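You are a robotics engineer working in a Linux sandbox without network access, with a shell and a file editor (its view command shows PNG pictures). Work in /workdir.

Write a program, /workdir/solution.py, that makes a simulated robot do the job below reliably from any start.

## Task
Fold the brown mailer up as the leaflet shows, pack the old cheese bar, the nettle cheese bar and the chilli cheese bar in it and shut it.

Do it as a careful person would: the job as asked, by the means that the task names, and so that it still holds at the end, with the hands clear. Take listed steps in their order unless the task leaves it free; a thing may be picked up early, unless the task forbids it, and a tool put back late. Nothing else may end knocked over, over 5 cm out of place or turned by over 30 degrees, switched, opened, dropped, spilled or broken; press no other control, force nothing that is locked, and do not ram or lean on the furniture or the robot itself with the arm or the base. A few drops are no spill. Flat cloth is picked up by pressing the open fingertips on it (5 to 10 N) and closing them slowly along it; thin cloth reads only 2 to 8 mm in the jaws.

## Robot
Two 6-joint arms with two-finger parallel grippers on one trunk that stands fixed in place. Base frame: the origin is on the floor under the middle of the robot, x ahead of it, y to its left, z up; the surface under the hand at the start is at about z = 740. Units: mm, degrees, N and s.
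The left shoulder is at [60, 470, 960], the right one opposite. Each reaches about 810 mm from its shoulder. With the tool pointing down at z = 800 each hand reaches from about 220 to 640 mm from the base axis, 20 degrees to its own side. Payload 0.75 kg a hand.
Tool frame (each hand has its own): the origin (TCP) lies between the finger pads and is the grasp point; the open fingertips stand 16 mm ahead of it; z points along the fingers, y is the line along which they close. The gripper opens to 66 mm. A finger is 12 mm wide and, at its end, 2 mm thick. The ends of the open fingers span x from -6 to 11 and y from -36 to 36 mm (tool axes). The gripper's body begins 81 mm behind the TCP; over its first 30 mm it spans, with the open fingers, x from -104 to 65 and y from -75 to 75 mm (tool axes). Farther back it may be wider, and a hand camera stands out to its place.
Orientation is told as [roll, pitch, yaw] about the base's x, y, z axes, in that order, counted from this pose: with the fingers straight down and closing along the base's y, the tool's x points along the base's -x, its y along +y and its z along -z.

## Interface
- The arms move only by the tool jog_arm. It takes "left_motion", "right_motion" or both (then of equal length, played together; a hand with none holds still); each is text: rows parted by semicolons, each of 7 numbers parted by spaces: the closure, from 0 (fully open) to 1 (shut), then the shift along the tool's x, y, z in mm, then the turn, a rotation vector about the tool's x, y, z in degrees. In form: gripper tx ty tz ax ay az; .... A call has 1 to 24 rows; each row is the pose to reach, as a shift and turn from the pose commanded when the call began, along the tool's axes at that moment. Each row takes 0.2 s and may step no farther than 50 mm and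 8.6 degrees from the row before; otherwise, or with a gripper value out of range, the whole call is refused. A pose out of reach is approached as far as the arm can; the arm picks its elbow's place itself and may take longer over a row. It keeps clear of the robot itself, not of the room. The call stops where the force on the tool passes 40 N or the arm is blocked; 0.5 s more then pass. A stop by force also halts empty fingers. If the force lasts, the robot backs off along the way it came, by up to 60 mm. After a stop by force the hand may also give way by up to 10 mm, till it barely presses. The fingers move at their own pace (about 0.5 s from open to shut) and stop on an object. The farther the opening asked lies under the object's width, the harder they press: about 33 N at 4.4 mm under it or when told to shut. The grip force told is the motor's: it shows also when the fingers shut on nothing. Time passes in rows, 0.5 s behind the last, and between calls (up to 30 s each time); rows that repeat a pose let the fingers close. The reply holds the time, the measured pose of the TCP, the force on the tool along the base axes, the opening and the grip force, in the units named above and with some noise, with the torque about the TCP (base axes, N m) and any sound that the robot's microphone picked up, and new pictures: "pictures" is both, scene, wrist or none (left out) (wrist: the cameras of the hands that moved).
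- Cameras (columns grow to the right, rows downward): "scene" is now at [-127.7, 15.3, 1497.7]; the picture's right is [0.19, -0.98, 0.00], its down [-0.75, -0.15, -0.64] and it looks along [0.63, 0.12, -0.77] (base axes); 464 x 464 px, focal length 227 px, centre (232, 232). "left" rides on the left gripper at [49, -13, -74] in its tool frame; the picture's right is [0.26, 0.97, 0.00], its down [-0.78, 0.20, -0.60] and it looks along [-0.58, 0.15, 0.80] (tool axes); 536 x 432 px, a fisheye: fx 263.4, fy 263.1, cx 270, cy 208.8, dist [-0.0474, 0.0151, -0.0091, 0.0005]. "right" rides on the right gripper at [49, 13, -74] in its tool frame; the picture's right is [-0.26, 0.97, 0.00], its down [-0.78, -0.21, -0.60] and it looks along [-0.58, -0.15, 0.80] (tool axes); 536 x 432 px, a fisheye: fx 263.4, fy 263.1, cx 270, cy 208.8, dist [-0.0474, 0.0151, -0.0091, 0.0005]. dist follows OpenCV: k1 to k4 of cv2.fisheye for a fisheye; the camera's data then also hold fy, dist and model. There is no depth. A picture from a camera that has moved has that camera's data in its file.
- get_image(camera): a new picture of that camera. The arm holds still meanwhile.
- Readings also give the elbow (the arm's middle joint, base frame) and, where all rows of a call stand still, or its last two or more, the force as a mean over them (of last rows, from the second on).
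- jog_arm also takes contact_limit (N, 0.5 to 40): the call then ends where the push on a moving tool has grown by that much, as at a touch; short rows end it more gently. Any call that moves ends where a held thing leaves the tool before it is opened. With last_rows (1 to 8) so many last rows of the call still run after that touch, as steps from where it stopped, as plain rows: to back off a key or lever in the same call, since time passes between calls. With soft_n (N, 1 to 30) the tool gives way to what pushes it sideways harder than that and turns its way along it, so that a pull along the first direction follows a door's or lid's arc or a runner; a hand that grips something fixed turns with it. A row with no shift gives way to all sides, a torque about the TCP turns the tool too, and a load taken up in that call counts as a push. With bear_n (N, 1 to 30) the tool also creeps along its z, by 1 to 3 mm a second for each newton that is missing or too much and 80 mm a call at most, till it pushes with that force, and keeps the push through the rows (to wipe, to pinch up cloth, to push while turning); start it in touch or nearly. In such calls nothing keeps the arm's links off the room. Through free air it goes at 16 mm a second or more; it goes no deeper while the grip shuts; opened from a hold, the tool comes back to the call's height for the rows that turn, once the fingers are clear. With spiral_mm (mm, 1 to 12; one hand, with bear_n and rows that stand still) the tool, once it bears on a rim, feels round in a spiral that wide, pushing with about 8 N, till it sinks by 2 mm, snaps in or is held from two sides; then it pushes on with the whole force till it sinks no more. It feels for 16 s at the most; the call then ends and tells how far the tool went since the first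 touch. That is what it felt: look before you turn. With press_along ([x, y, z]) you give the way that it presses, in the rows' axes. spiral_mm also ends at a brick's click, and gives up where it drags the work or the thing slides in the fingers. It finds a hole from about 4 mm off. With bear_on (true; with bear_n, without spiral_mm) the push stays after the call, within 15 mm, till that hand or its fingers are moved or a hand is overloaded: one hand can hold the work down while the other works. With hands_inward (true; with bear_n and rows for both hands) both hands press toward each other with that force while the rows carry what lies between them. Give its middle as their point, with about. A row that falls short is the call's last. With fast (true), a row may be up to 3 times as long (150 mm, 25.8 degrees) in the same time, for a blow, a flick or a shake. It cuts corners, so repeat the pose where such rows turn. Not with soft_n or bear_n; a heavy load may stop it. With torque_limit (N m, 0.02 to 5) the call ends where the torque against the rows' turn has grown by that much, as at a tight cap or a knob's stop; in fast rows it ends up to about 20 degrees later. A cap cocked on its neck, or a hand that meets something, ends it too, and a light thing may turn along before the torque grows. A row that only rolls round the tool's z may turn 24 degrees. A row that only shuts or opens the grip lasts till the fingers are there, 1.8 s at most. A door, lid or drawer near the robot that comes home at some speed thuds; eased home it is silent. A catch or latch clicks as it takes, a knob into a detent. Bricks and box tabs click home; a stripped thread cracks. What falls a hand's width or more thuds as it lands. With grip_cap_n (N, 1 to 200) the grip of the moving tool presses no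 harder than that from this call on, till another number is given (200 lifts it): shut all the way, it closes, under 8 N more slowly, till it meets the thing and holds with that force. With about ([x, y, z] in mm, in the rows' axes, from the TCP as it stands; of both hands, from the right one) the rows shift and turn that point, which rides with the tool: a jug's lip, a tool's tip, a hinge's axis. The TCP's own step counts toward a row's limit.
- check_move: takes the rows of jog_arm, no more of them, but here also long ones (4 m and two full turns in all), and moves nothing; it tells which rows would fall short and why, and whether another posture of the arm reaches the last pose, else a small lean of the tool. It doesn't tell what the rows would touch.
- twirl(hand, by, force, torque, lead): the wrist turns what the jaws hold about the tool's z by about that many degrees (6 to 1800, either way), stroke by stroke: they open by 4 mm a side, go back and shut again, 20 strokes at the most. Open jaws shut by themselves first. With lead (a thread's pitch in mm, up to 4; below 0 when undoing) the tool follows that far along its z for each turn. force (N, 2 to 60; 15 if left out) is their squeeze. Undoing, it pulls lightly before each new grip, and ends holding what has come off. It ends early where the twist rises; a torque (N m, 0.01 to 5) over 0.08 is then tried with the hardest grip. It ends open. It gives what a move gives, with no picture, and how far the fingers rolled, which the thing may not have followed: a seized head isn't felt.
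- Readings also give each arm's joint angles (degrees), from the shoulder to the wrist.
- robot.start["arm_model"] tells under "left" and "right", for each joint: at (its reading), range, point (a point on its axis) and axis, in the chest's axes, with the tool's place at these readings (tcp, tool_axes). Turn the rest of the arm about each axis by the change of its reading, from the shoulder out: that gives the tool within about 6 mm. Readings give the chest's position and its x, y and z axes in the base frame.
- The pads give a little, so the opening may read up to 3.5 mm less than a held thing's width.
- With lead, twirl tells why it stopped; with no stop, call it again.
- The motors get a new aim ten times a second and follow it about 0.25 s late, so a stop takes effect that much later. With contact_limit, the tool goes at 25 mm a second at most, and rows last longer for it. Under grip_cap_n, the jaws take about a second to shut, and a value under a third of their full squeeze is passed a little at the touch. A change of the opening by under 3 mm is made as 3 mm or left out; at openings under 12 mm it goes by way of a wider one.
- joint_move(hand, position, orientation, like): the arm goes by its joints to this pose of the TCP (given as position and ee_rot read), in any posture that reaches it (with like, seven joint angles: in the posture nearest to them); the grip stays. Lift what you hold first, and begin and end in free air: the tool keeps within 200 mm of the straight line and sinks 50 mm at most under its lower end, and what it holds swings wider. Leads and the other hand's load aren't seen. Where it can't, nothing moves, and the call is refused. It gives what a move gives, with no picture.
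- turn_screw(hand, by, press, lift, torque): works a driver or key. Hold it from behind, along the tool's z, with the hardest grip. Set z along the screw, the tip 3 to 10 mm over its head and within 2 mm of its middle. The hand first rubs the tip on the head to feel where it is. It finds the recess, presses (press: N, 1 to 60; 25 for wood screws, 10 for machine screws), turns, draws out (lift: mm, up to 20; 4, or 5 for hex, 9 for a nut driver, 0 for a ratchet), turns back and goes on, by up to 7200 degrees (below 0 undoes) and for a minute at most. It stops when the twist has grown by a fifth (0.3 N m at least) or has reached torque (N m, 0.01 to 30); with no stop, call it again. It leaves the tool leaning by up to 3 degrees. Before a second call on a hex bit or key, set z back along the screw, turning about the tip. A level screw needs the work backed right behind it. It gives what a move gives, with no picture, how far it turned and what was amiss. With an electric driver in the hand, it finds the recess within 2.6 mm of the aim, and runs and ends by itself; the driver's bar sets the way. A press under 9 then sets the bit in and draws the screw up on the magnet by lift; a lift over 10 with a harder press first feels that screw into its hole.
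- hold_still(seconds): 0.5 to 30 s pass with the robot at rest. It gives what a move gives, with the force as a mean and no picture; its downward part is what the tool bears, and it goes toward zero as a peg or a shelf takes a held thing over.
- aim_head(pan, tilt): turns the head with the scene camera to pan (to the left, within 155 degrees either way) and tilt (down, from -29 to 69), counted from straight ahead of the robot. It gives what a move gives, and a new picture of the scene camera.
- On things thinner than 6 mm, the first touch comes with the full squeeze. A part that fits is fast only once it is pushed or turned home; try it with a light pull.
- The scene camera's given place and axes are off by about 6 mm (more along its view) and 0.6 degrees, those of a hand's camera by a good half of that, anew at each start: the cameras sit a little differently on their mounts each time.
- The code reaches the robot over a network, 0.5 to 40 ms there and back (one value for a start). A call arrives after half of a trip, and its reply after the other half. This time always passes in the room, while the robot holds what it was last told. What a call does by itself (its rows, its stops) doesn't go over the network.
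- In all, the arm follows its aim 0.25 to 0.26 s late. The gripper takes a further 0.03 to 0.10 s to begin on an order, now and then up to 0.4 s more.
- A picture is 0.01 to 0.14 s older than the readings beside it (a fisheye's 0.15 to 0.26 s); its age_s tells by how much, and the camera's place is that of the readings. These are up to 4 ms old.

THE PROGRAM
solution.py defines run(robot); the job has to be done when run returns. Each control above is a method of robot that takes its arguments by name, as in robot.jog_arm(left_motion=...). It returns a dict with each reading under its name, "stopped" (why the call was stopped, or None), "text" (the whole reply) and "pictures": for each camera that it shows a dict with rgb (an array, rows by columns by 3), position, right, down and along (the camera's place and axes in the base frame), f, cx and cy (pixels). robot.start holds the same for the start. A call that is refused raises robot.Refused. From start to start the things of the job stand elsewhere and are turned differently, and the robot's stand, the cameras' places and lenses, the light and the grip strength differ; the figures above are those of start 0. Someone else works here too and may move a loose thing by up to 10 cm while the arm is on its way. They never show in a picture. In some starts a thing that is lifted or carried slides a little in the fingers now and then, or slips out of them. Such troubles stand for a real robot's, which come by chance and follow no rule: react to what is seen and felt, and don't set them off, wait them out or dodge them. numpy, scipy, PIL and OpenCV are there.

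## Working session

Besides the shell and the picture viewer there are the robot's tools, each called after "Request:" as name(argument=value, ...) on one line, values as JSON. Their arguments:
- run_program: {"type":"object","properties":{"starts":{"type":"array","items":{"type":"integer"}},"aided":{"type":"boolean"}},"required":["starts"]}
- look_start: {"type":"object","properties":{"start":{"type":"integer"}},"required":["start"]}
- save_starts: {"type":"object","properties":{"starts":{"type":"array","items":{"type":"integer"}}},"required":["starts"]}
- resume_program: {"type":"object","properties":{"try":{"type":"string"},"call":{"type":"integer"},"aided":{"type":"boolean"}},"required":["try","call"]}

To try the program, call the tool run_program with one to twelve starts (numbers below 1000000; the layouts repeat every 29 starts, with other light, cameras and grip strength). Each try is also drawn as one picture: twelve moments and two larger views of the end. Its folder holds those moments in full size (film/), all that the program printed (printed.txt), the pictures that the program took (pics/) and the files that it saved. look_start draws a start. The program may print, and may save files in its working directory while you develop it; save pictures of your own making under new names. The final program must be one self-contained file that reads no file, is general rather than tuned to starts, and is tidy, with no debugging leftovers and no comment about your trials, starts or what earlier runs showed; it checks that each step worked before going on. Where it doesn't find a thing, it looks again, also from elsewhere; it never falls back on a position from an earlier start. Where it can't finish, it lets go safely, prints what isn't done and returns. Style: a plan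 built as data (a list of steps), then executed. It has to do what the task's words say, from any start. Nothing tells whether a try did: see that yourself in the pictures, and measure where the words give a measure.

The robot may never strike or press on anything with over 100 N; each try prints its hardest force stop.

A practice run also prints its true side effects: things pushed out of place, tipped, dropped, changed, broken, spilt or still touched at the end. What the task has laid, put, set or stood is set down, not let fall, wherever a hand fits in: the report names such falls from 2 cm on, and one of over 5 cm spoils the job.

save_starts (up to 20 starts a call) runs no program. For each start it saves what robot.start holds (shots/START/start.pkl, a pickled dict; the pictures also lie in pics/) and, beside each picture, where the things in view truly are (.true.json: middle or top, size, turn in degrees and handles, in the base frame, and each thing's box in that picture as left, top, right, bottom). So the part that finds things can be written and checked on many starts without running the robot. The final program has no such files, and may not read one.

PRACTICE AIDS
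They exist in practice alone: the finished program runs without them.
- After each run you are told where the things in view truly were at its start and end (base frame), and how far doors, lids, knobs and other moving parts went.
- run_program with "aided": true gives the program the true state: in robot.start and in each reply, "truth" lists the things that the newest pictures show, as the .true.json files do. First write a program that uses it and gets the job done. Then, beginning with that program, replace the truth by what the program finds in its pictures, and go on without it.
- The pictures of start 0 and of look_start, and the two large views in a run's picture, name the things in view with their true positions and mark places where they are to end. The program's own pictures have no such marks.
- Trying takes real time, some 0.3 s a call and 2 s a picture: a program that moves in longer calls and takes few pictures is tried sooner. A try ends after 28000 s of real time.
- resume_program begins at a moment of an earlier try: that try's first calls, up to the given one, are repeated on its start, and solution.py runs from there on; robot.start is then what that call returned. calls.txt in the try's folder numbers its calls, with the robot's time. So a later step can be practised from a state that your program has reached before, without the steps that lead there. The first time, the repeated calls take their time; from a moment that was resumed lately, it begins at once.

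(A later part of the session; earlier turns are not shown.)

```bash
cd /workdir && cat src/a_geom.py src/b_motion.py
```

```text
"""Fold a flat mailer blank into a box, pack three cheese bars in it and shut it.

Units are mm, degrees, N and s.  The mailer's frame has its origin on the table under the middle of
the floor panel, X toward the lid and Y to the left.  Steps are written for the left hand ("near")
working on the left side with the right hand ("far") helping, and are mirrored for the other side.
"""
import itertools
import re
from dataclasses import dataclass, field, replace
from functools import partial

import cv2
import numpy as np
from scipy.ndimage import map_coordinates
from scipy.optimize import least_squares
from scipy.spatial import cKDTree
from scipy.spatial.transform import Rotation


class Trouble(Exception):
    """A step did not go as it should."""


# ---------------------------------------------------------------- geometry

def vec(*values):
    return np.array(values, float)


def unit(v):
    return np.asarray(v, float) / np.linalg.norm(v)


def cos(angle):
    return np.cos(np.radians(angle))


def sin(angle):
    return np.sin(np.radians(angle))


def wrap(angle, period=360):
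    return (angle + period / 2) % period - period / 2


def rot(x, y, z):
    """The matrix of a rotation vector."""
    return cv2.Rodrigues(np.radians(vec(x, y, z)))[0]


def rotvec(matrix):
    return Rotation.from_matrix(matrix).as_rotvec(degrees=True)


def halfway(a, b):
    """The pose midway between two poses."""
    return (a[0] + b[0]) / 2, a[1] @ rot(*rotvec(a[1].T @ b[1]) / 2)


def aimed(z, x):
    """Tool axes with the fingers along z and the tool's x as near to x as it can be."""
    z = unit(z)
    x = unit(x - z * np.dot(x, z))
    return np.column_stack([x, np.cross(z, x), z])


DOWN = np.diag([-1.0, 1.0, -1.0])


def leaning(toward, by, yaw=0):
    """Tool axes: pointing down and yawed, then with the wrist leant toward an azimuth."""
    return rot(-by * sin(toward), by * cos(toward), 0) @ rot(0, 0, yaw) @ DOWN


# ---------------------------------------------------------------- arm kinematics

SHOULDER = {1: vec(60, 470, 960), -1: vec(60, -470, 960)}
UPPER_ARM, FOREARM, HAND, ELBOW_BEND = 305.85, 300.0, 199.7, 11.227
JOINT_LOW = vec(-175, -104, -175, 2, -175, -105, -175)
JOINT_HIGH = vec(175, 70, 175, 178, 175, 126, 175)
JOINT_STIFFNESS = vec(70, 255, np.inf, 235, 85, 88, 12)     # N m per radian
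JOINT_PLAY = vec(0.14, 0.63, 0, 0.45, 0.3, 0.3, 0.2)        # how far friction holds a joint back


def chain(side, q):
    """The TCP, the tool's axes, and each joint's axis and a point on it."""
    turret = rot(0, 0, -side * q[0])
    elbow = SHOULDER[side] + UPPER_ARM * (turret @ rot(0, q[1] + ELBOW_BEND, 0))[:, 2]
    forearm = turret @ rot(0, q[1] + q[3], 0)
    wrist = elbow + FOREARM * forearm[:, 2]
    rolled = forearm @ rot(0, 0, -side * q[4])
    tool = rolled @ rot(0, q[5], 0) @ rot(0, 0, -side * q[6])
    axes = np.array([-side * turret[:, 2], turret[:, 1], np.zeros(3), turret[:, 1],
                     -side * forearm[:, 2], rolled[:, 1], -side * tool[:, 2]])
    points = np.array([SHOULDER[side]] * 3 + [elbow] + [wrist] * 3)
    return wrist + HAND * tool[:, 2], tool, axes, points


def postures(side, tcp, tool):
    """Both sets of joint angles for a pose (wrist bent either way); none if it is out of reach."""
    span = tcp - HAND * tool[:, 2] - SHOULDER[side]
    length = np.linalg.norm(span)
    if length > UPPER_ARM + FOREARM - 0.5:
        return []
    turret = np.degrees(np.arctan2(span[1], span[0]))
    elbow = np.degrees(np.arccos((length ** 2 - UPPER_ARM ** 2 - FOREARM ** 2) / (2 * UPPER_ARM * FOREARM)))
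    lift = np.degrees(np.arctan2(np.hypot(*span[:2]), span[2])
                      - np.arccos((UPPER_ARM ** 2 + length ** 2 - FOREARM ** 2) / (2 * UPPER_ARM * length)))
    forearm = rot(0, 0, turret) @ rot(0, lift + elbow, 0)
    a, b, c = Rotation.from_matrix(forearm.T @ tool).as_euler('ZYZ', degrees=True)
    arm = [-side * turret, lift - ELBOW_BEND, 0, elbow + ELBOW_BEND]
    return [vec(*arm, -side * a, b, -side * c), vec(*arm, wrap(180 - side * a), -b, wrap(180 - side * c))]


def nearest(options, q):
    return min(options, key=lambda option: np.abs(wrap(option - q)).sum())


def room(q):
    """How far the joints stay from their limits."""
    return np.minimum(q - JOINT_LOW, JOINT_HIGH - q).min()


def limited(q):
    return np.clip(q, JOINT_LOW + 3, JOINT_HIGH - 3)


def deflection(side, q, tip, push):
    """How far the joints give under the arm's weight and while the fingertip pushes with a force."""
    tcp, tool, axes, points = chain(side, q)
    drop = np.cross(axes, tcp - points)[:, 2] / 1000
    weight = vec(0, 0.15, 0, 0.35, 0, 0, 0) - vec(0, 1.9, 0, 0, 3.5, 1.3, 0) * drop
    torque = np.cross(axes, tcp + tool @ tip - points) @ push / 1000
    return weight - np.degrees(torque / JOINT_STIFFNESS)


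def compliance(side, q):
    """How far the fingertips give for each newton along each axis."""
    tcp, tool, axes, points = chain(side, q)
    levers = np.cross(axes, tcp + 16 * tool[:, 2] - points)
    return levers.T @ (levers / JOINT_STIFFNESS[:, None]) / 1000


# ---------------------------------------------------------------- moving the hands

TABLE = 740.0
OPEN = 66.0
ROW_TIME = 0.2
SAFE_READING = 31.0         # of force; the robot stops at 40 N
LEG = 45.0                  # a longer move by the joints may stray from the straight way
LEEWAY = 8.0                # by how much a way may ask for more than a joint's limit
ASIDE = (12, -22, 0, 135)   # shoulder and elbow angles at which the wrist has room to turn over
MOUNT = {side: (vec(48.6, -side * 12.9, -73.9), rot(0, 0, side * 165.2) @ rot(0, 36.64, 0) @ rot(0, 0, -90)) for side in (1, -1)}

# An arm's errors: shift and turn of its shoulder, offsets of its six joints, shift and tilt of its tool.
USUAL_ERRORS = vec(0, 0, 2.5, 0, 0.5, 0, 0, 0, 0, 0, 0, 0, -0.85, 0.25, -0.4, 0, 0)
ERROR_DOUBTS = vec(3, 3, 3, 0.7, 0.7, 0.7, 1, 1, 1, 3, 3, 5, 0.7, 0.7, 0.7, 0.3, 0.3)


def fingertip(finger, gap):
    """The end of the finger on the tool's +y or -y side (0: between them), in tool axes."""
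    return vec(4.5, finger * gap / 2, 16)


BODY = np.array([((-25, -75, -100), (25, 75, -81)), ((-45, -35, -140), (35, 35, -81)), ((-28, -28, -230), (28, 28, -140)),
                 ((-110, -21, -135), (-45, 21, -92)), ((25, -28, -105), (65, 28, -70))], float)
FINGER = np.array([((-4, 0, 3), (12, 8, 16)), ((-11, 0, -14), (15, 16, 3)), ((-23, 0, -81), (22, 27, -14))], float)
LOAD = np.array([((-45, -23, -14), (55, 23, 38))], float)


def clearance(tcp, tool, gap, points, loaded=False):
    """How far a hand stays from some points, and its body from the table."""
    finger = FINGER + (0, gap / 2, 0)
    twin = np.sort(finger * (1, -1, 1), axis=1)
    boxes = np.concatenate([BODY, finger, twin] + [LOAD] * loaded)
    local = (points - tcp) @ tool
    local = local[np.abs(local - (0, 0, -90)).max(1) < 190, None]
    apart = np.linalg.norm(np.maximum(np.maximum(boxes[:, 0] - local, local - boxes[:, 1]), 0), axis=2).min(initial=50)
    return min(apart, tcp[2] - TABLE + (BODY * tool[2]).min(1).sum(1).min())


def outline_points(tcp, tool):
    """Points on a hand, for the other one to keep away from."""
    grid = np.stack(np.meshgrid(*[np.linspace(0, 1, 4)] * 3), -1).reshape(-1, 3)
    boxes = np.concatenate([BODY, [((-15, -50, -81), (15, 50, 16))]])
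    return tcp + (boxes[:, None, 0] + grid * (boxes[:, None, 1] - boxes[:, None, 0])).reshape(-1, 3) @ tool.T


@dataclass
class Way:
    """A way point of one fingertip.  What is left out stays as it is."""
    at: object = None       # where the fingertip goes
    by: object = None       # or how far it shifts
    turn: object = None     # the tool's axes
    finger: object = None   # which fingertip is meant
    gap: object = None      # the opening of the fingers
    grip: object = None     # the opening asked for, where a held thing keeps them from it
    push: object = None     # the force that the fingertip is to exert
    place: object = None    # the frame's place, where the mailer is being slid along
    speed: float = 80.0
    time: float = ROW_TIME


@dataclass
class Aim:
    """What a hand is trying to do, in base axes."""
    tcp: np.ndarray
    tool: np.ndarray
    finger: int = 0
    gap: float = OPEN
    grip: float = OPEN
    push: np.ndarray = field(default_factory=lambda: np.zeros(3))

    @property
    def tip(self):
        return self.tcp + self.tool @ fingertip(self.finger, self.gap)


class Hand:
    """One arm, with what is known of its errors."""

    def __init__(self, name, reply):
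        self.name = name
        self.side = 1 if name == 'left' else -1
        self.errors, self.mount = USUAL_ERRORS, MOUNT[self.side]
        self.drop = 2.0         # its fingertips are taken to be this much lower than its camera tells
        self.load = None        # the grasp by which it holds a bar
        self.settle(reply)

    def pose_with(self, q, errors):
        """The tool's pose at these joint readings, for an arm with these errors."""
        tcp, tool = chain(self.side, q + np.insert(errors[6:12], 2, 0))[:2]
        base, shoulder = rot(*errors[3:6]), SHOULDER[self.side]
        return shoulder + errors[:3] + base @ (tcp + tool @ errors[12:15] - shoulder), base @ tool @ rot(*errors[15:17], 0)

    def true_pose(self, q):
        """Where the tool really is at these joint readings."""
        tcp, tool = self.pose_with(q, self.errors)
        return tcp - (0, 0, self.drop), tool

    def camera(self, q, errors=None):
        """Where the hand's camera really is at these joint readings."""
        tcp, tool = self.pose_with(q, self.errors if errors is None else errors)
        return tcp + tool @ self.mount[0], tool @ self.mount[1]

    def readings_in(self, picture):
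        """The joint readings at which a picture was taken."""
        position, axes = camera_pose(picture)
        tool = axes @ MOUNT[self.side][1].T
        return nearest(postures(self.side, position - tool @ MOUNT[self.side][0], tool), picture.get('like', self.q))

    def readings_for(self, tcp, tool):
        """The joint readings at which the tool really has this pose."""
        e = self.errors
        base, shoulder = rot(*e[3:6]), SHOULDER[self.side]
        tool = base.T @ tool @ rot(*e[15:17], 0).T
        tcp = shoulder + base.T @ (tcp + (0, 0, self.drop) - e[:3] - shoulder) - tool @ e[12:15]
        return [wrap(q - np.insert(e[6:12], 2, 0)) for q in postures(self.side, tcp, tool)]

    def joints(self, reply):
        """The joint readings of a reply, made exact with the finer reading of the pose."""
        rough = vec(*reply[self.name + '_joint angles'])
        tool = Rotation.from_euler('xyz', reply[self.name + '_ee_rot'], degrees=True).as_matrix() @ DOWN
        exact = nearest(postures(self.side, vec(*reply[self.name + '_position']), tool) or [rough], rough)
        return exact if np.abs(exact - rough).max() < 1 else rough

    def settle(self, reply):
        """Take the measured pose as the commanded one, as the robot does after a stop."""
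        self.q = self.joints(reply)
        self.slack = np.zeros(7)
        self.command = chain(self.side, self.q)[:2]
        gap = float(np.clip(reply[self.name + '_opening'], 0, OPEN))
        self.aim = Aim(*self.true_pose(self.q), gap=gap, grip=0 if self.load else gap)

    def follow(self, aim):
        """The pose to command next so that the soft arm ends up where it is aimed."""
        tool = aim.tool
        for _ in range(3):      # near a joint's limit the tool's turn gives way, not the fingertip's place
            options = self.readings_for(aim.tip - tool @ fingertip(aim.finger, aim.gap), tool)
            if not options:
                raise Trouble(f'the {self.name} hand cannot reach')
            q = self.q + wrap(nearest(options, self.q) - self.q)
            if not -LEEWAY - 3 < room(q) < 2.5:
                break
            tool = self.true_pose(limited(q))[1]
        if room(q) < 0 or np.abs(q - self.q).max() > 120:
            raise Trouble(f'the {self.name} arm would meet a joint limit')
        self.slack = np.clip(self.slack + (q - self.q) / 0.1, -1, 1)
        self.q, self.aim = q, aim
        give = deflection(self.side, q, fingertip(aim.finger, aim.gap), aim.push)
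        return chain(self.side, q - give + JOINT_PLAY * self.slack)[:2]

    def spell(self, rows):
        """The text of a motion through these openings and poses, the last of which is then the commanded one."""
        tcp, tool = self.command
        self.command = rows[-1][1:]
        numbers = [(1 - grip / OPEN, *tool.T @ (p - tcp), *rotvec(tool.T @ r)) for grip, p, r in rows]
        return ';'.join(' '.join(f'{x:.3f}' for x in row) for row in numbers)


class Rig:
    """Both hands, moved in a frame on the table that may be mirrored."""

    def __init__(self, robot, scene):
        self.robot, self.scene = robot, scene
        self.reply = robot.start
        self.hands = {1: Hand('left', self.reply), -1: Hand('right', self.reply)}
        self.head = np.zeros(3), np.eye(3)      # how the head's camera sits off its told place
        self.learnt = False                     # whether the arms' errors are known
        self.lead = 1                           # the side of the hand that raises the walls
        self.views, self.sounds = [], []        # of the last look, and what has been heard
        self.use((0, 0, 0), 1)

    def use(self, place, side):
        """Work in the frame at (x, y, yaw), with the hand of that side as the near one."""
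        self.side = side
        self.mirror = np.diag([1.0, side, 1.0])
        self.origin, self.axes = self.frame(place)
        self.near, self.far = self.hands[side], self.hands[-side]

    @property
    def angles(self):
        """The creases' angles, with the near side's panels named as the left ones."""
        return {self.flap(name): self.scene.angles.get(name, 0) for name in PANELS}

    def flap(self, name):
        return name if isinstance(name, str) else (name[0], name[1] * self.side)

    def expect(self, angles):
        """Note the angles that the next motion should leave some creases at."""
        for name, angle in angles.items():
            if self.flap(name) not in self.scene.fixed:
                self.scene.before.setdefault(self.flap(name), self.scene.angles.get(self.flap(name), 0))
                self.scene.angles[self.flap(name)] = angle

    def fix(self, angles):
        """Note that some creases are locked at these angles from now on."""
        for name, angle in angles.items():
            self.scene.before.pop(self.flap(name), None)
            self.scene.angles[self.flap(name)] = angle
            self.scene.fixed.add(self.flap(name))

    def frame(self, place):
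        return vec(place[0], place[1], TABLE), rot(0, 0, place[2]) @ self.mirror

    def target(self, aim, way):
        """The aim that a way point sets, coming from the given one."""
        origin, axes = (self.origin, self.axes) if way.place is None else self.frame(way.place)
        finger = aim.finger if way.finger is None else way.finger * self.side
        tool = aim.tool if way.turn is None else axes @ way.turn @ self.mirror
        gap = aim.gap if way.gap is None else way.gap
        grip = way.grip if way.grip is not None else aim.grip if way.gap is None else gap
        push = aim.push if way.push is None else axes @ way.push
        tip = aim.tcp + aim.tool @ fingertip(finger, aim.gap) if way.at is None else origin + axes @ way.at
        if way.by is not None:
            tip = tip + axes @ way.by
        return Aim(tip - tool @ fingertip(finger, gap), tool, finger, gap, grip, push)

    def path(self, aim, ways):
        """The aims, one a row, that lead through the way points."""
        aims = []
        for way in ways:
            end = self.target(aim, way)
            start = aim.tcp + aim.tool @ fingertip(end.finger, aim.gap)
            turn = rotvec(aim.tool.T @ end.tool)
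            time = max(way.time, np.linalg.norm(turn) / 33,
                       np.linalg.norm(end.tip - start) / way.speed + np.linalg.norm(end.push - aim.push) / 60)
            for t in np.linspace(0, 1, int(np.ceil(time / ROW_TIME - 1e-6)) + 1)[1:]:
                tool = aim.tool @ rot(*turn * t)
                gap = aim.gap + t * (end.gap - aim.gap)
                tcp = start + t * (end.tip - start) - tool @ fingertip(end.finger, gap)
                aims.append(Aim(tcp, tool, end.finger, gap, aim.grip + t * (end.grip - aim.grip),
                                aim.push + t * (end.push - aim.push)))
            aim = end
        return aims

    def hear(self, reply):
        self.reply = reply
        if reply.get('heard'):
            self.sounds.append(str(reply['heard']))
        return reply

    def move(self, near=(), far=(), carrying=False, **options):
        """Take the hands through their way points at the same time."""
        paths = {hand: self.path(hand.aim, ways) for hand, ways in ((self.near, near), (self.far, far)) if ways}
        count = max(map(len, paths.values()))
        rows = {hand: [(aim.grip, *hand.follow(aim)) for aim in aims + aims[-1:] * (count - len(aims))]
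                for hand, aims in paths.items()}
        first = 0
        while first < count:
            motions = {hand.name + '_motion': hand.spell(rows[hand][first:first + 24]) for hand in rows}
            stop = self.hear(self.robot.jog_arm(**motions, **options))['stopped']
            if not stop:
                first += 24
            elif 'left the tool' in stop and not carrying:      # a flap has slid along the fingers
                first += int(re.search(r'row (\d+)', stop)[1])
                for hand in rows:
                    hand.command = chain(hand.side, hand.joints(self.reply))[:2]
                    rows[hand][first:first] = [(rows[hand][first - 1][0], *halfway(hand.command, rows[hand][first - 1][1:])),
                                               rows[hand][first - 1]]
                count += 2
            else:
                for hand in rows:
                    hand.settle(self.reply)
                raise Trouble(stop)

    def press(self, hand, force):
        """Feel with a light push where the surface under a fingertip is, then press on it; stay under the robot's force stop."""
        role = 'near' if hand is self.near else 'far'
        self.move(**{role: [Way(push=(0, 0, -10)), Way(time=0.4)]})
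        rise = np.clip(self.tip(hand)[2] - (hand.aim.tip[2] - TABLE), -5, 5)
        spare = SAFE_READING - np.linalg.norm(self.reply[hand.name + '_wrist_force']) + 1.5 * rise
        self.move(**{role: [Way(by=(0, 0, rise), push=(0, 0, -min(force, 10 + spare)), time=0.4)]})

    def insist(self, most=10):
        """Push harder where the near fingertip is held back from its aim, up to a force."""
        hand = self.near
        for _ in range(3):
            miss = self.miss(hand)
            if np.linalg.norm(miss) < 1.5:
                break
            push = hand.aim.push + 0.9 * np.linalg.solve(compliance(hand.side, hand.q), self.axes @ miss)
            self.move([Way(push=self.axes.T @ push * min(1, most / np.linalg.norm(push)), time=0.4)])

    def jump(self, hand, way, then=()):
        """Go through free air by the joints, in the posture that best suits the way points to come."""
        aim = self.target(hand.aim, way)
        aim.gap, aim.grip, aim.push = hand.aim.gap, hand.aim.grip, np.zeros(3)
        aims = [aim] + self.path(aim, then)
        q = self.posture(hand, aims)
        if q is None:
            q = self.posture(hand, aims, -LEEWAY)
        if q is None:
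            raise Trouble(f'the {hand.name} hand cannot reach')
        for stop in self.route(hand, q):
            for leg in np.linspace(hand.q, stop, 2 + int(np.abs(stop - hand.q).max() / LEG))[1:]:
                self.swing(hand, leg)
        hand.aim = aim

    def obstacles(self, hand, but=None):
        other = self.hands[-hand.side].aim
        return np.concatenate([self.scene.points(but), outline_points(other.tcp, other.tool)])

    def route(self, hand, goal):
        """Joint readings to pass through so that the hand reaches the goal without touching anything."""
        points = self.obstacles(hand)

        def free(q):
            return clearance(*hand.true_pose(q), hand.aim.gap, points, bool(hand.load))

        def shifted(q, *shift):
            tcp, tool = hand.true_pose(q)
            options = hand.readings_for(tcp + shift, tool)
            moved = nearest(options, q) if options else q
            return moved if room(moved) > 2 else q

        def least(stops):
            legs = zip([hand.q] + stops, stops)
            return min(free(q) for a, b in legs for q in np.linspace(a, b, 3 + int(np.abs(b - a).max() / 4))[1:-1])

        turning_over = goal[5] * hand.q[5] < 0 and np.abs(goal - hand.q).max() > 20
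        aside = vec(*ASIDE, (goal[4] + hand.q[4]) / 2, np.sign(goal[5]) * 8 if turning_over else goal[5], (goal[6] + hand.q[6]) / 2)
        shifts = [None] + [(x, hand.side * y, z) for x, y, z in ((0, 0, 60), (-20, 90, 40), (-30, 40, 150), (-60, 170, 120))]
        choices = sorted(itertools.product(range(len(shifts)), range(len(shifts)), (1,) if turning_over else (0, 1)),
                         key=lambda choice: choice[0] + choice[1] + 3 * choice[2])
        wanted, best = min(20, free(hand.q), free(goal)) - 2, (-np.inf, None)
        for first, last, detour in choices:
            stops = [shifted(hand.q, *shifts[first])] if first else []
            stops += [aside] * detour + ([shifted(goal, *shifts[last])] if last else []) + [goal]
            best = max(best, (least(stops), stops), key=lambda rated: rated[0])
            if best[0] >= wanted:
                break
        return best[1]

    def swing(self, hand, q, splits=3):
        """Go straight to these joint readings, in shorter legs if the robot asks for that."""
        goal = q - deflection(hand.side, q, np.zeros(3), np.zeros(3))
        tcp, tool = chain(hand.side, goal)[:2]
        angles = Rotation.from_matrix(tool @ DOWN).as_euler('xyz', degrees=True)
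        try:
            self.hear(self.robot.joint_move(hand=hand.name, position=tcp.tolist(), orientation=angles.tolist(),
                                            like=goal.tolist()))
        except self.robot.Refused as refusal:
            if not splits:
                raise Trouble(f'the {hand.name} arm found no way: {refusal}')
            self.swing(hand, (hand.q + q) / 2, splits - 1)
            return self.swing(hand, q, splits - 1)
        if self.reply['stopped']:
            hand.settle(self.reply)
            raise Trouble(self.reply['stopped'])
        hand.q, hand.command, hand.slack = q, (tcp, tool), np.zeros(7)
        hand.aim = Aim(*hand.true_pose(q), gap=hand.aim.gap, grip=hand.aim.grip)

    @staticmethod
    def stretch(hand, aim):
        """How far the wrist is from the shoulder."""
        return np.linalg.norm(aim.tcp - HAND * aim.tool[:, 2] - SHOULDER[hand.side])

    @staticmethod
    def posture(hand, aims, margin=3):
        """Joint readings for the first aim from which all of them can be followed, or None."""
        options = [hand.readings_for(aim.tcp, aim.tool) for aim in aims]
        if not all(options):
            return None
        for start in options[0]:
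            track = [start]
            for choice in options[1:]:
                track.append(track[-1] + wrap(nearest(choice, track[-1]) - track[-1]))
            if min(map(room, track)) > margin:
                return limited(start)
        return None

    def wait(self, seconds):
        self.hear(self.robot.hold_still(seconds=seconds))

    def opening(self, hand):
        return self.reply[hand.name + '_opening']

    def tip(self, hand):
        """Where the fingertip that is being moved has got to."""
        tcp, tool = hand.true_pose(hand.joints(self.reply))
        return self.axes.T @ (tcp + tool @ fingertip(hand.aim.finger, self.opening(hand)) - self.origin)

    def miss(self, hand):
        """The way from that fingertip to its aim."""
        return self.axes.T @ (hand.aim.tip - self.origin) - self.tip(hand)
```

```bash
cd /workdir && cat src/c_model.py src/d_vision.py
```

```text
# ---------------------------------------------------------------- the mailer

CARD = 3.0
WALL_X, LID_X, TUCK_X = 59.0, 118.2, 232.7
EAR_Y, OUTER_Y, TOP_Y, INNER_Y, WING_Y = 100.0, 103.3, 162.3, 169.1, 92.0


@dataclass
class Panel:
    parent: object
    hinge: np.ndarray       # a point of the crease in the flat blank
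    axis: np.ndarray        # folding up turns the panel about this
    outline: np.ndarray     # corners in the flat blank


def build_panels():
    """The panels of the blank by name; those of one side are named (part, side)."""
    def panel(parent, x, y, axis, outline):
        return Panel(parent, vec(x, y, CARD / 2), vec(*axis), np.array(outline, float))

    def both_halves(half):
        return half + [(x, -y) for x, y in reversed(half)]

    ear = [(62.5, 100), (117, 100), (115, 130), (101, 156), (67, 156), (63, 152)]
    wing = [(122, 92), (227.4, 92), (209.5, 142), (170, 142), (160, 137), (150, 131), (141, 124), (133, 116.5),
            (127, 108.5), (123.5, 101)]
    foot = [(54.5, 227.6), (43, 227.6), (41, 230.5), (23, 230.5), (21, 227.6)]
    tuck = [(TUCK_X, 87.5), (266, 87.5), (273.5, 86), (280, 82), (284, 75.5), (285.5, 68)]
    panels = {
        'floor': panel(None, 0, 0, (0, 0, 0), both_halves([(-WALL_X, OUTER_Y), (WALL_X, OUTER_Y)])),
        'front': panel('floor', -WALL_X, 0, (0, 1, 0), both_halves([(-WALL_X, EAR_Y), (-119, EAR_Y), (-119, 12), (-109, 4)])),
        'back': panel('floor', WALL_X, 0, (0, -1, 0), both_halves([(WALL_X, EAR_Y), (LID_X, EAR_Y)])),
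        'lid': panel('back', LID_X, 0, (0, -1, 0), both_halves([(LID_X, WING_Y), (TUCK_X, WING_Y)])),
        'tuck': panel('lid', TUCK_X, 0, (0, -1, 0), both_halves(tuck)),
    }
    for side in (1, -1):
        for name, parent, y, outline in (
                ('front ear', 'front', EAR_Y, [(-x, y) for x, y in ear]),
                ('back ear', 'back', EAR_Y, ear),
                ('wing', 'lid', WING_Y, wing),
                ('outer', 'floor', OUTER_Y, [(-61, OUTER_Y), (61, OUTER_Y), (61, TOP_Y), (-61, TOP_Y)]),
                ('top', ('outer', side), TOP_Y, [(-58, TOP_Y), (58, TOP_Y), (58, INNER_Y), (-58, INNER_Y)]),
                ('inner', ('top', side), INNER_Y, [(-58, INNER_Y), (58, INNER_Y)] + foot + [(-x, y) for x, y in reversed(foot)])):
            panels[name, side] = panel(parent, 0, side * y, (side, 0, 0), [(x, side * y) for x, y in outline])
    return panels


PANELS = build_panels()


def folded(angles):
    """For each panel the rotation and shift that take it from the flat blank to its folded place."""
    poses = {None: (np.eye(3), np.zeros(3))}
    for name, panel in PANELS.items():
        turn, shift = poses[panel.parent]
        bend = rot(*panel.axis * angles.get(name, 0))
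        poses[name] = (turn @ bend, shift + turn @ (panel.hinge - bend @ panel.hinge))
    return poses


def on(name, angles, x, y, z=CARD / 2):
    """Where a point of the flat blank is when the creases have these angles."""
    turn, shift = folded(angles)[name]
    return turn @ vec(x, y, z) + shift


def spread(outline, step=9):
    """Points all over a flat shape and along its edges."""
    corners = np.array(outline, np.float32)
    grid = itertools.product(*(np.arange(low + step / 2, high, step) for low, high in zip(corners.min(0), corners.max(0))))
    inside = [point for point in grid if cv2.pointPolygonTest(corners, tuple(map(float, point)), False) > 0]
    rim = [point for a, b in zip(corners, np.roll(corners, 1, 0)) for point in np.linspace(a, b, 2 + int(np.linalg.norm(a - b) / step))]
    return np.array(inside + rim, float)


def lifted(points, z):
    return np.column_stack([points, np.full(len(points), z)])


def placed(points, place):
    """Points of a frame on the table, in the base frame."""
    return points @ rot(0, 0, place[2]).T + (place[0], place[1], TABLE)


def rectangle(length, width):
    return np.array([(1, 1), (-1, 1), (-1, -1), (1, -1)]) * (length / 2, width / 2)


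BAR = vec(90, 46, 18)
BAR_POINTS = lifted(spread(rectangle(*BAR[:2])), BAR[2])
PANEL_POINTS = {name: lifted(spread(panel.outline), CARD / 2) for name, panel in PANELS.items()}
BASE_EDGE, BASE_TOP = 185, 833      # the robot's base plate overhangs the table
BASE_POINTS = np.array([(BASE_EDGE - x, y, BASE_TOP) for x in (-6, 20, 50) for y in range(-600, 601, 12)], float)


@dataclass
class Scene:
    """What is known of the things on the table."""
    place: object = None                            # the mailer's x, y and yaw
    angles: dict = field(default_factory=dict)      # how far its creases are bent
    before: dict = field(default_factory=dict)      # the earlier angles of those not seen since they were worked on
    fixed: set = field(default_factory=set)         # the creases that the side walls have locked
    bars: dict = field(default_factory=dict)        # x, y and yaw of each bar that lies about
    packed: dict = field(default_factory=dict)      # for each bar in the box, at which end it lies (0: in between)
    leaflet: np.ndarray = field(default_factory=lambda: np.zeros((0, 3)))
    table: np.ndarray = field(default_factory=lambda: np.zeros((0, 3)))     # points that are bare table

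    def mailer_points(self):
        if self.place is None:
            return np.zeros((0, 3))
        poses = folded(self.angles)
        return placed(np.concatenate([PANEL_POINTS[name] @ poses[name][0].T + poses[name][1] for name in PANELS]), self.place)

    def points(self, but=None):
        bars = [placed(BAR_POINTS, bar) for name, bar in self.bars.items() if name != but]
        return np.concatenate([self.mailer_points(), self.leaflet, BASE_POINTS] + bars)


# ---------------------------------------------------------------- pictures

CARD_TINT = 0.15        # how much redder than blue the card is, beside the table's grey


def camera_pose(picture):
    return vec(*picture['position']), Rotation.from_matrix(np.column_stack([picture[k] for k in ('right', 'down', 'along')])).as_matrix()


def sample(image, pixels, order=1):
    return map_coordinates(image, [pixels[..., 1], pixels[..., 0]], order=order, cval=0)


class View:
    """A picture with its colours balanced on the table, and the place of its camera."""

    def __init__(self, picture, pose=None, mount=None):
        self.position, self.axes = pose or camera_pose(picture)
        self.focal, self.centre = vec(picture['f'], picture.get('fy', picture['f'])), vec(picture['cx'], picture['cy'])
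        self.warp = np.array([*picture['dist'][::-1], 1]) if 'dist' in picture else None
        rgb = cv2.GaussianBlur(picture['rgb'].astype(np.float32), (0, 0), 0.7)
        pixels = np.dstack(np.meshgrid(np.arange(rgb.shape[1]), np.arange(rgb.shape[0])))
        clear = np.zeros(rgb.shape[:2], np.uint8)
        clear[3:-3, 3:-3] = 1
        if mount is not None:
            clear[np.linalg.norm(pixels - self.centre, axis=2) > 258] = 0
            for shape in FINGER_SHAPES:
                cv2.fillPoly(clear, [self.project(shape, mount).round().astype(np.int32)], 0)
            clear = cv2.erode(clear, np.ones((9, 9)))
        else:
            clear[self.on_level(pixels, BASE_TOP)[..., 0] < BASE_EDGE + 8] = 0
        ground = self.on_level(pixels[::4, ::4], TABLE)
        colours = rgb[::4, ::4][(np.abs(ground[..., :2] - (480, 0)) < (220, 520)).all(2) & (clear[::4, ::4] > 0)]
        if len(colours) < 200:
            raise Trouble('a camera does not see the table')
        colours = colours[colours.sum(1) > 0.5 * np.percentile(colours.sum(1), 95)]
        warmth = (colours[:, 0] - colours[:, 2]) / colours.sum(1)
        self.rgb = rgb / np.median(colours[np.abs(warmth - np.percentile(warmth, 8)) < 0.03], 0)
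        red, green, blue = np.moveaxis(self.rgb, 2, 0)
        self.light, self.warm = self.rgb.mean(2), red - blue
        self.tint = self.warm / (3 * self.light + 0.01)
        hue = (green - blue) / np.maximum(self.warm, 0.01)
        self.clear = (clear > 0).astype(np.float32)
        self.card = ((self.tint > CARD_TINT / 2) & (self.tint < 2.2 * CARD_TINT) & (np.abs(hue - 0.57) < 0.28) & (self.light > 0.25)) * self.clear
        self.vote = np.where(self.card > 0, 1, -1.0 * (self.light > 0.5) * (self.tint < CARD_TINT / 2) * self.clear).astype(np.float32)

    def project(self, points, pose=None):
        position, axes = pose or (self.position, self.axes)
        local = (points - position) @ axes
        if self.warp is None:
            return self.centre + self.focal * local[..., :2] / np.maximum(local[..., 2:], 1)
        off = np.hypot(local[..., :1], local[..., 1:2]) + 1e-9
        angle = np.minimum(np.arctan2(off, local[..., 2:]), 1.6)
        return self.centre + self.focal * local[..., :2] * angle * np.polyval(self.warp, angle ** 2) / off

    def rays(self, pixels, axes=None):
        flat = (pixels - self.centre) / self.focal
        off = np.linalg.norm(flat, axis=-1, keepdims=True) + 1e-9
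        angle = np.arctan(off) if self.warp is None else off
        for _ in range(0 if self.warp is None else 6):
            angle = np.minimum(off / np.polyval(self.warp, angle ** 2), 1.6)
        return np.concatenate([np.sin(angle) * flat / off, np.cos(angle)], -1) @ (self.axes if axes is None else axes).T

    def from_above(self, image, place, length, width, step, z=0):
        """A part of an image as it would look from straight above, with rows along the x of a frame on the table."""
        x, y = np.meshgrid(np.arange(-length / 2, length / 2, step), np.arange(-width / 2, width / 2, step), indexing='ij')
        points = placed(np.dstack([x, y, np.full(x.shape, z)]), place)
        return points, cv2.remap(image, self.project(points).astype(np.float32), None, cv2.INTER_LINEAR)

    def on_level(self, pixels, z):
        """Where the rays of some pixels meet a level plane."""
        rays = self.rays(pixels)
        return self.position + rays * (z - self.position[2]) / np.minimum(rays[..., 2:], -1e-3)


def finger_shapes():
    """Outlines, in tool axes, that together cover the open fingers."""
    corners = np.array([(10, 0, 16), (-1, 0, 16), (19, 25, -34), (19, 3, -34), (-18, 25, -34), (-18, 3, -34), (33, 28, -48), (33, 4, -48),
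                        (-27, 28, -56), (-27, 5, -56), (22, 28, -72), (22, 4, -72), (-24, 4, -75), (-24, 28, -75)]) + (0, OPEN / 2, 0)
    return [np.concatenate([np.linspace(p, q, 6) for p, q in ((a, b), (b, tip), (tip, a))]) * (1, side, 1)
            for side in (1, -1) for a, b in itertools.combinations(corners, 2) for tip in corners[:2]]


FINGER_SHAPES = finger_shapes()


def find_mount(view, light, mount):
    """Where a camera really sits on its hand, from the outline of the open fingertips."""
    points, along = [], []
    for side in (1, -1):
        outer, inner = vec(9.67, side * 33.17, 16.06), vec(-0.74, side * 33.17, 16.06)
        for start, way, low, high, count, sign in ((outer, vec(0.18, side * 0.5, -1), 2.5, 22, 10, 1), (inner, vec(1, 0, 0), 2.6, 7.8, 5, 1),
                                                   (inner, vec(-0.34, side * 0.09, -1), 4, 35, 10, -1)):
            points += [start + way * step for step in np.linspace(low, high, count)]
            along += [way * side * sign] * count
    points, along = np.array(points), np.array(along)

    def pose(change):
        return mount[0] + change[:3], mount[1] @ rot(*change[3:])

    change = np.zeros(6)
    for width in (14, 6, 3, 2):
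        pixels = view.project(points, pose(change))
        normals = (view.project(points + along / 10, pose(change)) - pixels)[:, ::-1] * (1, -1)
        normals /= np.linalg.norm(normals, axis=1, keepdims=True)
        line = pixels[:, None] + normals[:, None] * np.arange(-width, width + 0.1, 0.25)[:, None]
        profile = sample(light, line)
        profile *= np.sign(np.mean(profile[:, -1] - profile[:, 0]))
        step = np.gradient(profile, axis=1).argmax(1)
        found = line[np.arange(len(line)), step]
        good = (profile[:, -1] - profile[:, 0] > 0.2) & (step > 0) & (step < line.shape[1] - 1)
        change = least_squares(lambda c: np.append(((view.project(points, pose(c)) - found) * normals).sum(1)[good],
                                                   0.4 * c / (3, 3, 3, 0.3, 0.3, 0.3)), change, loss='soft_l1', f_scale=0.3).x
    return pose(change)


# ---------------------------------------------------------------- finding the mailer

def rim(outline, step, margin=0.0):
    """Points along an outline and the outward normal at each."""
    sense = np.sign(cv2.contourArea(outline.astype(np.float32), oriented=True))
    points, normals = [], []
    for a, b in zip(outline, np.roll(outline, -1, 0)):
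        count = max(1, round(np.linalg.norm(b - a) / step))
        points += [a + (b - a) * (k + margin) / count for k in range(count)]
        normals += [sense * unit(b - a)[::-1] * (1, -1)] * count
    return np.array(points), np.array(normals)


def blank_map():
    """Which panel each square millimetre of the flat blank belongs to."""
    labels = np.full((600, 600), -1, np.int16)
    for index, panel in enumerate(PANELS.values()):
        cv2.fillPoly(labels, [((panel.outline[:, ::-1] + 300) * 8).round().astype(np.int32)], index, shift=3)
    return labels


NAMES = list(PANELS)
BLANK_MAP = blank_map()
RIMS = [rim(panel.outline, 3.5, 0.5) for panel in PANELS.values()]
EDGE_PANEL = np.concatenate([np.full(len(points), index) for index, (points, _) in enumerate(RIMS)])
EDGE_POINT = lifted(np.concatenate([points for points, _ in RIMS]), CARD / 2)
EDGE_NORMAL = lifted(np.concatenate([normals for _, normals in RIMS]), 0)
SHAPES = [lifted(rim(panel.outline, 35)[0], CARD / 2) for panel in PANELS.values()]


class Fit:
    """The mailer's place and creases, and small changes of the cameras' poses, made to agree with some views."""

    def __init__(self, views, place, angles, place_doubt, angle_doubts, camera_doubt):
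        self.views = views
        self.prior = np.concatenate([place, [angles.get(name, 0) for name in NAMES], np.zeros(6 * len(views))])
        self.doubt = np.concatenate([np.multiply(place_doubt, (1, 1, 0.4)), [angle_doubts.get(name, 0) for name in NAMES],
                                     np.tile(np.repeat(camera_doubt, 3), len(views))])
        self.values, self.free = self.prior.copy(), np.flatnonzero(self.doubt)
        self.limits = [(-np.inf, np.inf)] * len(self.prior)
        self.limits[3:3 + len(NAMES)] = [(-25 if 'ear' in name[0] else -5, 91 if name == 'lid' else 170) for name in NAMES]
        self.match, self.seen, self.information = 0, 0, None

    @property
    def place(self):
        return self.values[:3].copy()

    @property
    def angles(self):
        return dict(zip(NAMES, self.values[3:]))

    def poses(self, values):
        """The turns and shifts of the panels and the poses of the cameras, all in the mailer's frame."""
        panels = folded(dict(zip(NAMES, values[3:])))
        frame, origin = rot(0, 0, values[2]), vec(*values[:2], TABLE)
        cameras = [(frame.T @ (view.position + change[:3] - origin), frame.T @ rot(*change[3:]) @ view.axes)
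                   for view, change in zip(self.views, values[3 + len(NAMES):].reshape(-1, 6))]
        return np.array([panels[name][0] for name in NAMES]), np.array([panels[name][1] for name in NAMES]), cameras

    def overlap(self, values):
        """How much card, less how much of other things, the views show where the mailer is taken to be."""
        turns, shifts, cameras = self.poses(values)
        shapes = [shape @ turn.T + shift for shape, turn, shift in zip(SHAPES, turns, shifts)]
        total, ends = 0, np.cumsum([len(shape) for shape in shapes])[:-1]
        for view, camera in zip(self.views, cameras):
            mask = np.zeros(view.vote.shape, np.uint8)
            for pixels in np.split((view.project(np.concatenate(shapes), camera) * 8).astype(np.int32), ends):
                cv2.fillPoly(mask, [pixels], 1, shift=3)
            total += cv2.mean(view.vote, mask)[0] * cv2.countNonZero(mask)
        return total

    def search(self, scales=(0.6, 0.3, 0.15, 0.07), least=1.0):
        """Climb to the best overlap, in what is doubted by more than the least."""
        def score(values):
            return self.overlap(values) - 10 * np.sum(((values - self.prior)[self.free] / self.doubt[self.free]) ** 2)

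        best = score(self.values)
        for scale in scales:
            for _ in range(10):
                before = best
                for index, sign in itertools.product(np.flatnonzero(self.doubt > least), (1, -1)):
                    trial = self.values.copy()
                    trial[index] += sign * scale * self.doubt[index]
                    rating = score(trial) if self.limits[index][0] <= trial[index] <= self.limits[index][1] else -np.inf
                    if rating > best:
                        best, self.values = rating, trial
                if best == before:
                    break
        return best

    @staticmethod
    def depth(turns, shifts, origin, rays):
        """How far each ray goes till it meets the mailer."""
        starts = np.einsum('pi,pij->pj', origin - shifts, turns)[:, None]
        ways = rays @ turns
        length = (CARD / 2 - starts[..., 2]) / (ways[..., 2] + 1e-9)
        cells = np.clip(starts[..., :2] + length[..., None] * ways[..., :2] + 300.5, 0, 599).astype(int)
        hit = (BLANK_MAP[cells[..., 0], cells[..., 1]] == np.arange(len(NAMES))[:, None]) & (length > 0)
        return np.where(hit, length, np.inf).min(0)

    def edges(self, view, turns, shifts, camera, chosen=slice(None)):
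        """The edge points in sight: their panels, places in the blank, pixels, outward normals, and the depth behind them."""
        panel, point, normal = EDGE_PANEL[chosen], EDGE_POINT[chosen], EDGE_NORMAL[chosen]
        centre = np.einsum('nij,nj->ni', turns[panel], point) + shifts[panel]
        face, out = turns[panel][:, :, 2], np.einsum('nij,nj->ni', turns[panel], normal)
        sight = centre - camera[0]
        across = np.cross(sight, np.cross(face, out))
        across *= np.sign((across * out).sum(1, keepdims=True)) / np.linalg.norm(across, axis=1, keepdims=True)
        rise = np.sign((across * face).sum(1, keepdims=True)) * CARD / 2
        pixels = view.project(centre + rise * face, camera)
        along = view.project(centre + rise * face + np.cross(face, out) / 10, camera) - pixels
        normals = along[:, ::-1] * (1, -1) / (np.linalg.norm(along, axis=1, keepdims=True) + 1e-9)
        normals *= np.sign(((view.project(centre + rise * face + across / 10, camera) - pixels) * normals).sum(1, keepdims=True))
        behind = np.min([self.depth(turns, shifts, camera[0], view.rays(pixels + step * normals, camera[1])) for step in (1.5, 4)], 0)
        behind -= np.linalg.norm(sight, axis=1)
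        keep = (behind > 6) & (sample(view.clear, pixels, 0) > 0)
        return panel[keep], (point + rise * (0, 0, 1))[keep], pixels[keep], normals[keep], behind[keep]

    def refine(self, widths=(8, 4, 2.5, 2)):
        """Bring the mailer's outline onto the edges between card and other things."""
        for width in widths:
            turns, shifts, cameras = self.poses(self.values)
            matches, self.seen = [], 0
            for view, camera in zip(self.views, cameras):
                panel, point, pixels, normals, behind = self.edges(view, turns, shifts, camera)
                line = pixels[:, None] + normals[:, None] * np.arange(-width, width + 0.1, 0.25)[:, None]
                slope = -4 * np.gradient(sample(view.warm, line), axis=1) * sample(view.clear, line, 0)
                step = slope.argmax(1)
                found = line[np.arange(len(line)), step]
                outer = np.isinf(behind) & (sample(view.light, pixels + 4 * normals) > 0.45) & (sample(view.light, pixels - 4 * normals) > 0.25)
                good = outer & (slope.max(1) > 0.035) & (step > 0) & (step < line.shape[1] - 1)
                good &= (sample(view.card, found - 3 * normals, 0) > 0) & (sample(view.tint, found + 3 * normals) < CARD_TINT / 2)
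                matches.append((panel[good], point[good], found[good], normals[good]))
                self.seen += outer.sum()

            def misses(free):
                values = self.values.copy()
                values[self.free] = free
                turns, shifts, cameras = self.poses(values)
                apart = [((view.project(np.einsum('nij,nj->ni', turns[panel], point) + shifts[panel], camera) - found) * normals).sum(1)
                         for view, camera, (panel, point, found, normals) in zip(self.views, cameras, matches)]
                soft = max(0.6, width / 4)
                apart = np.concatenate(apart)
                return np.append(np.sign(apart) * soft * np.sqrt(np.log1p((apart / soft) ** 2)) / 1.5,
                                 (free - self.prior[self.free]) / self.doubt[self.free])

            result = least_squares(misses, self.values[self.free], x_scale=self.doubt[self.free], max_nfev=12)
            self.values[self.free], self.information = result.x, result.jac.T @ result.jac
            self.match = np.sum(np.abs(result.fun[:-len(self.free)]) < 0.55) / max(self.seen, 1)
        return self

    def scan(self, name, low, high):
        """Turn a flap through a range of angles, and leave it where its edges show best."""
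        index, ratings = NAMES.index(name), []
        angles = np.arange(low, high, 1.5)
        for angle in angles:
            self.values[3 + index] = angle
            turns, shifts, cameras = self.poses(self.values)
            rating = 0
            for view, camera in zip(self.views, cameras):
                pixels, normals = self.edges(view, turns, shifts, camera, EDGE_PANEL == index)[2:4]
                line = pixels[:, None] + normals[:, None] * np.arange(-2, 2.1)[:, None]
                shade = np.abs(np.diff(np.log(sample(view.light, line) + 0.1))) + 2 * np.abs(np.diff(sample(view.tint, line)))
                inside = sample(view.card, pixels - 4 * normals, 0)
                rating += np.sum(np.minimum(shade @ (0.5, 1, 1, 0.5) / 0.2, 1) * inside - 0.4)
            ratings.append(rating)
        self.values[3 + index] = angles[np.argmax(ratings)]
        return angles, ratings


def find_mailer(view, angles):
    """Search the whole table for the mailer, bent as it is taken to be."""
    pixels = np.argwhere(view.card > 0)[:, ::-1]
    ground = view.on_level(pixels, TABLE)
    mask = np.zeros(view.card.shape, np.uint8)
    mask[tuple(pixels[(np.abs(ground[:, :2] - (400, 0)) < (300, 500)).all(1)].T[::-1])] = 1
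    count, _, stats, middles = cv2.connectedComponentsWithStats(cv2.morphologyEx(mask, cv2.MORPH_CLOSE, np.ones((5, 5))))
    if count < 2:
        raise Trouble('the mailer is not in sight')
    body = Scene(vec(0, 0, 0), angles).mailer_points().mean(0)
    middle = view.on_level(middles[1 + stats[1:, cv2.CC_STAT_AREA].argmax()], body[2])
    fits = [Fit([view], vec(*(middle - rot(0, 0, yaw) @ body)[:2], yaw), angles, 50, {}, (0, 0)) for yaw in range(-180, 180, 30)]
    return max(fits, key=lambda fit: fit.search((0.4, 0.2, 0.1, 0.04))).place


# ---------------------------------------------------------------- finding the other things

BAR_COLOURS = {'old': ((0.3, 0.3, 0.28), (1.5, 1.2, 0.55)),       # sleeve and cheese, against the table's grey
               'nettle': ((0.55, 0.88, 0.45), (1.4, 1.4, 1.05)),
               'chilli': ((1.25, 0.42, 0.36), (1.5, 1.3, 0.8))}
CONTRASTS = np.array([(0.25, 0.25, 0.25), (1.5, -1.5, 0), (0, 1.2, -1.2)], np.float32).T


def bar_pattern(name, step, label):
    """How a bar looks from above, with its label shifted to one side, or hidden."""
    x, y = np.meshgrid(np.arange(-54, 54.1), np.arange(-33, 33.1), indexing='ij')
    image = np.full((*x.shape, 3), 0.9, np.float32)
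    image[(np.abs(x) <= BAR[0] / 2) & (np.abs(y) <= BAR[1] / 2)] = BAR_COLOURS[name][1]
    image[(np.abs(x) <= 32) & (np.abs(y) <= BAR[1] / 2)] = BAR_COLOURS[name][0]
    if label is not None:
        image[(np.abs(x) <= 25) & (np.abs(y - label) <= 15)] = 1.25
    return cv2.GaussianBlur(image, (0, 0), step)[::step, ::step] @ CONTRASTS


def match_bar(view, name, middle, size, step, yaws, z):
    """The best match for a bar in a square around a point: how good it is, and the bar's place."""
    patterns, best = [bar_pattern(name, step, label) for label in (-4, 4, None)], (0, None)
    image = np.where(view.clear[..., None] > 0, view.rgb, 0.9).astype(np.float32) @ CONTRASTS
    for yaw in yaws:
        points, patch = view.from_above(image, (*middle[:2], yaw), size + 108, size + 66, step, z)
        ripple = np.random.default_rng(0).normal(0, 0.05, patch.shape).astype(np.float32)     # keeps plain areas from matching
        match = np.max([cv2.matchTemplate(patch + ripple, pattern, cv2.TM_CCOEFF_NORMED) for pattern in patterns], 0)
        row, column = np.unravel_index(match.argmax(), match.shape)
        best = max(best, (match[row, column], vec(*points[row + 54 // step, column + 33 // step, :2], yaw)), key=lambda rated: rated[0])
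    return best


def find_bar(view, name, middle, size, base=0):
    """Look for a bar coarsely and then finely.  It lies as high as the base over the table."""
    z = base + BAR[2] - 2
    place = match_bar(view, name, middle, size, 3, range(0, 180, 15), z)[1]
    if place is None:
        return 0, None
    return match_bar(view, name, place, 16, 2, place[2] + np.arange(-10, 10.1, 2), z)


def find_leaflet(view):
    """Points on an upright wall over the leaflet's foot."""
    points, light = view.from_above(view.light, (760, 0, 0), 420, 1100, 3)
    white = (light > min(1.2, (1 + np.percentile(light, 96)) / 2)) & (view.from_above(view.card, (760, 0, 0), 420, 1100, 3)[1] < 0.3)
    _, labels, stats, _ = cv2.connectedComponentsWithStats(cv2.dilate(white.astype(np.uint8), np.ones((3, 3))))
    if len(stats) < 2 or stats[1:, cv2.CC_STAT_AREA].max() < 1500:
        return np.zeros((0, 3))
    hull = cv2.convexHull(points[labels == 1 + stats[1:, cv2.CC_STAT_AREA].argmax()][:, :2].astype(np.float32))[:, 0]
    front = rim(hull, 10)
    foot = front[0][(front[1][:, 0] < -0.8) & (front[0][:, 0] < hull[:, 0].min() + 90)]
    return np.concatenate([lifted(foot + (z / 8, 0), TABLE + z) for z in range(0, 281, 14)])
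```

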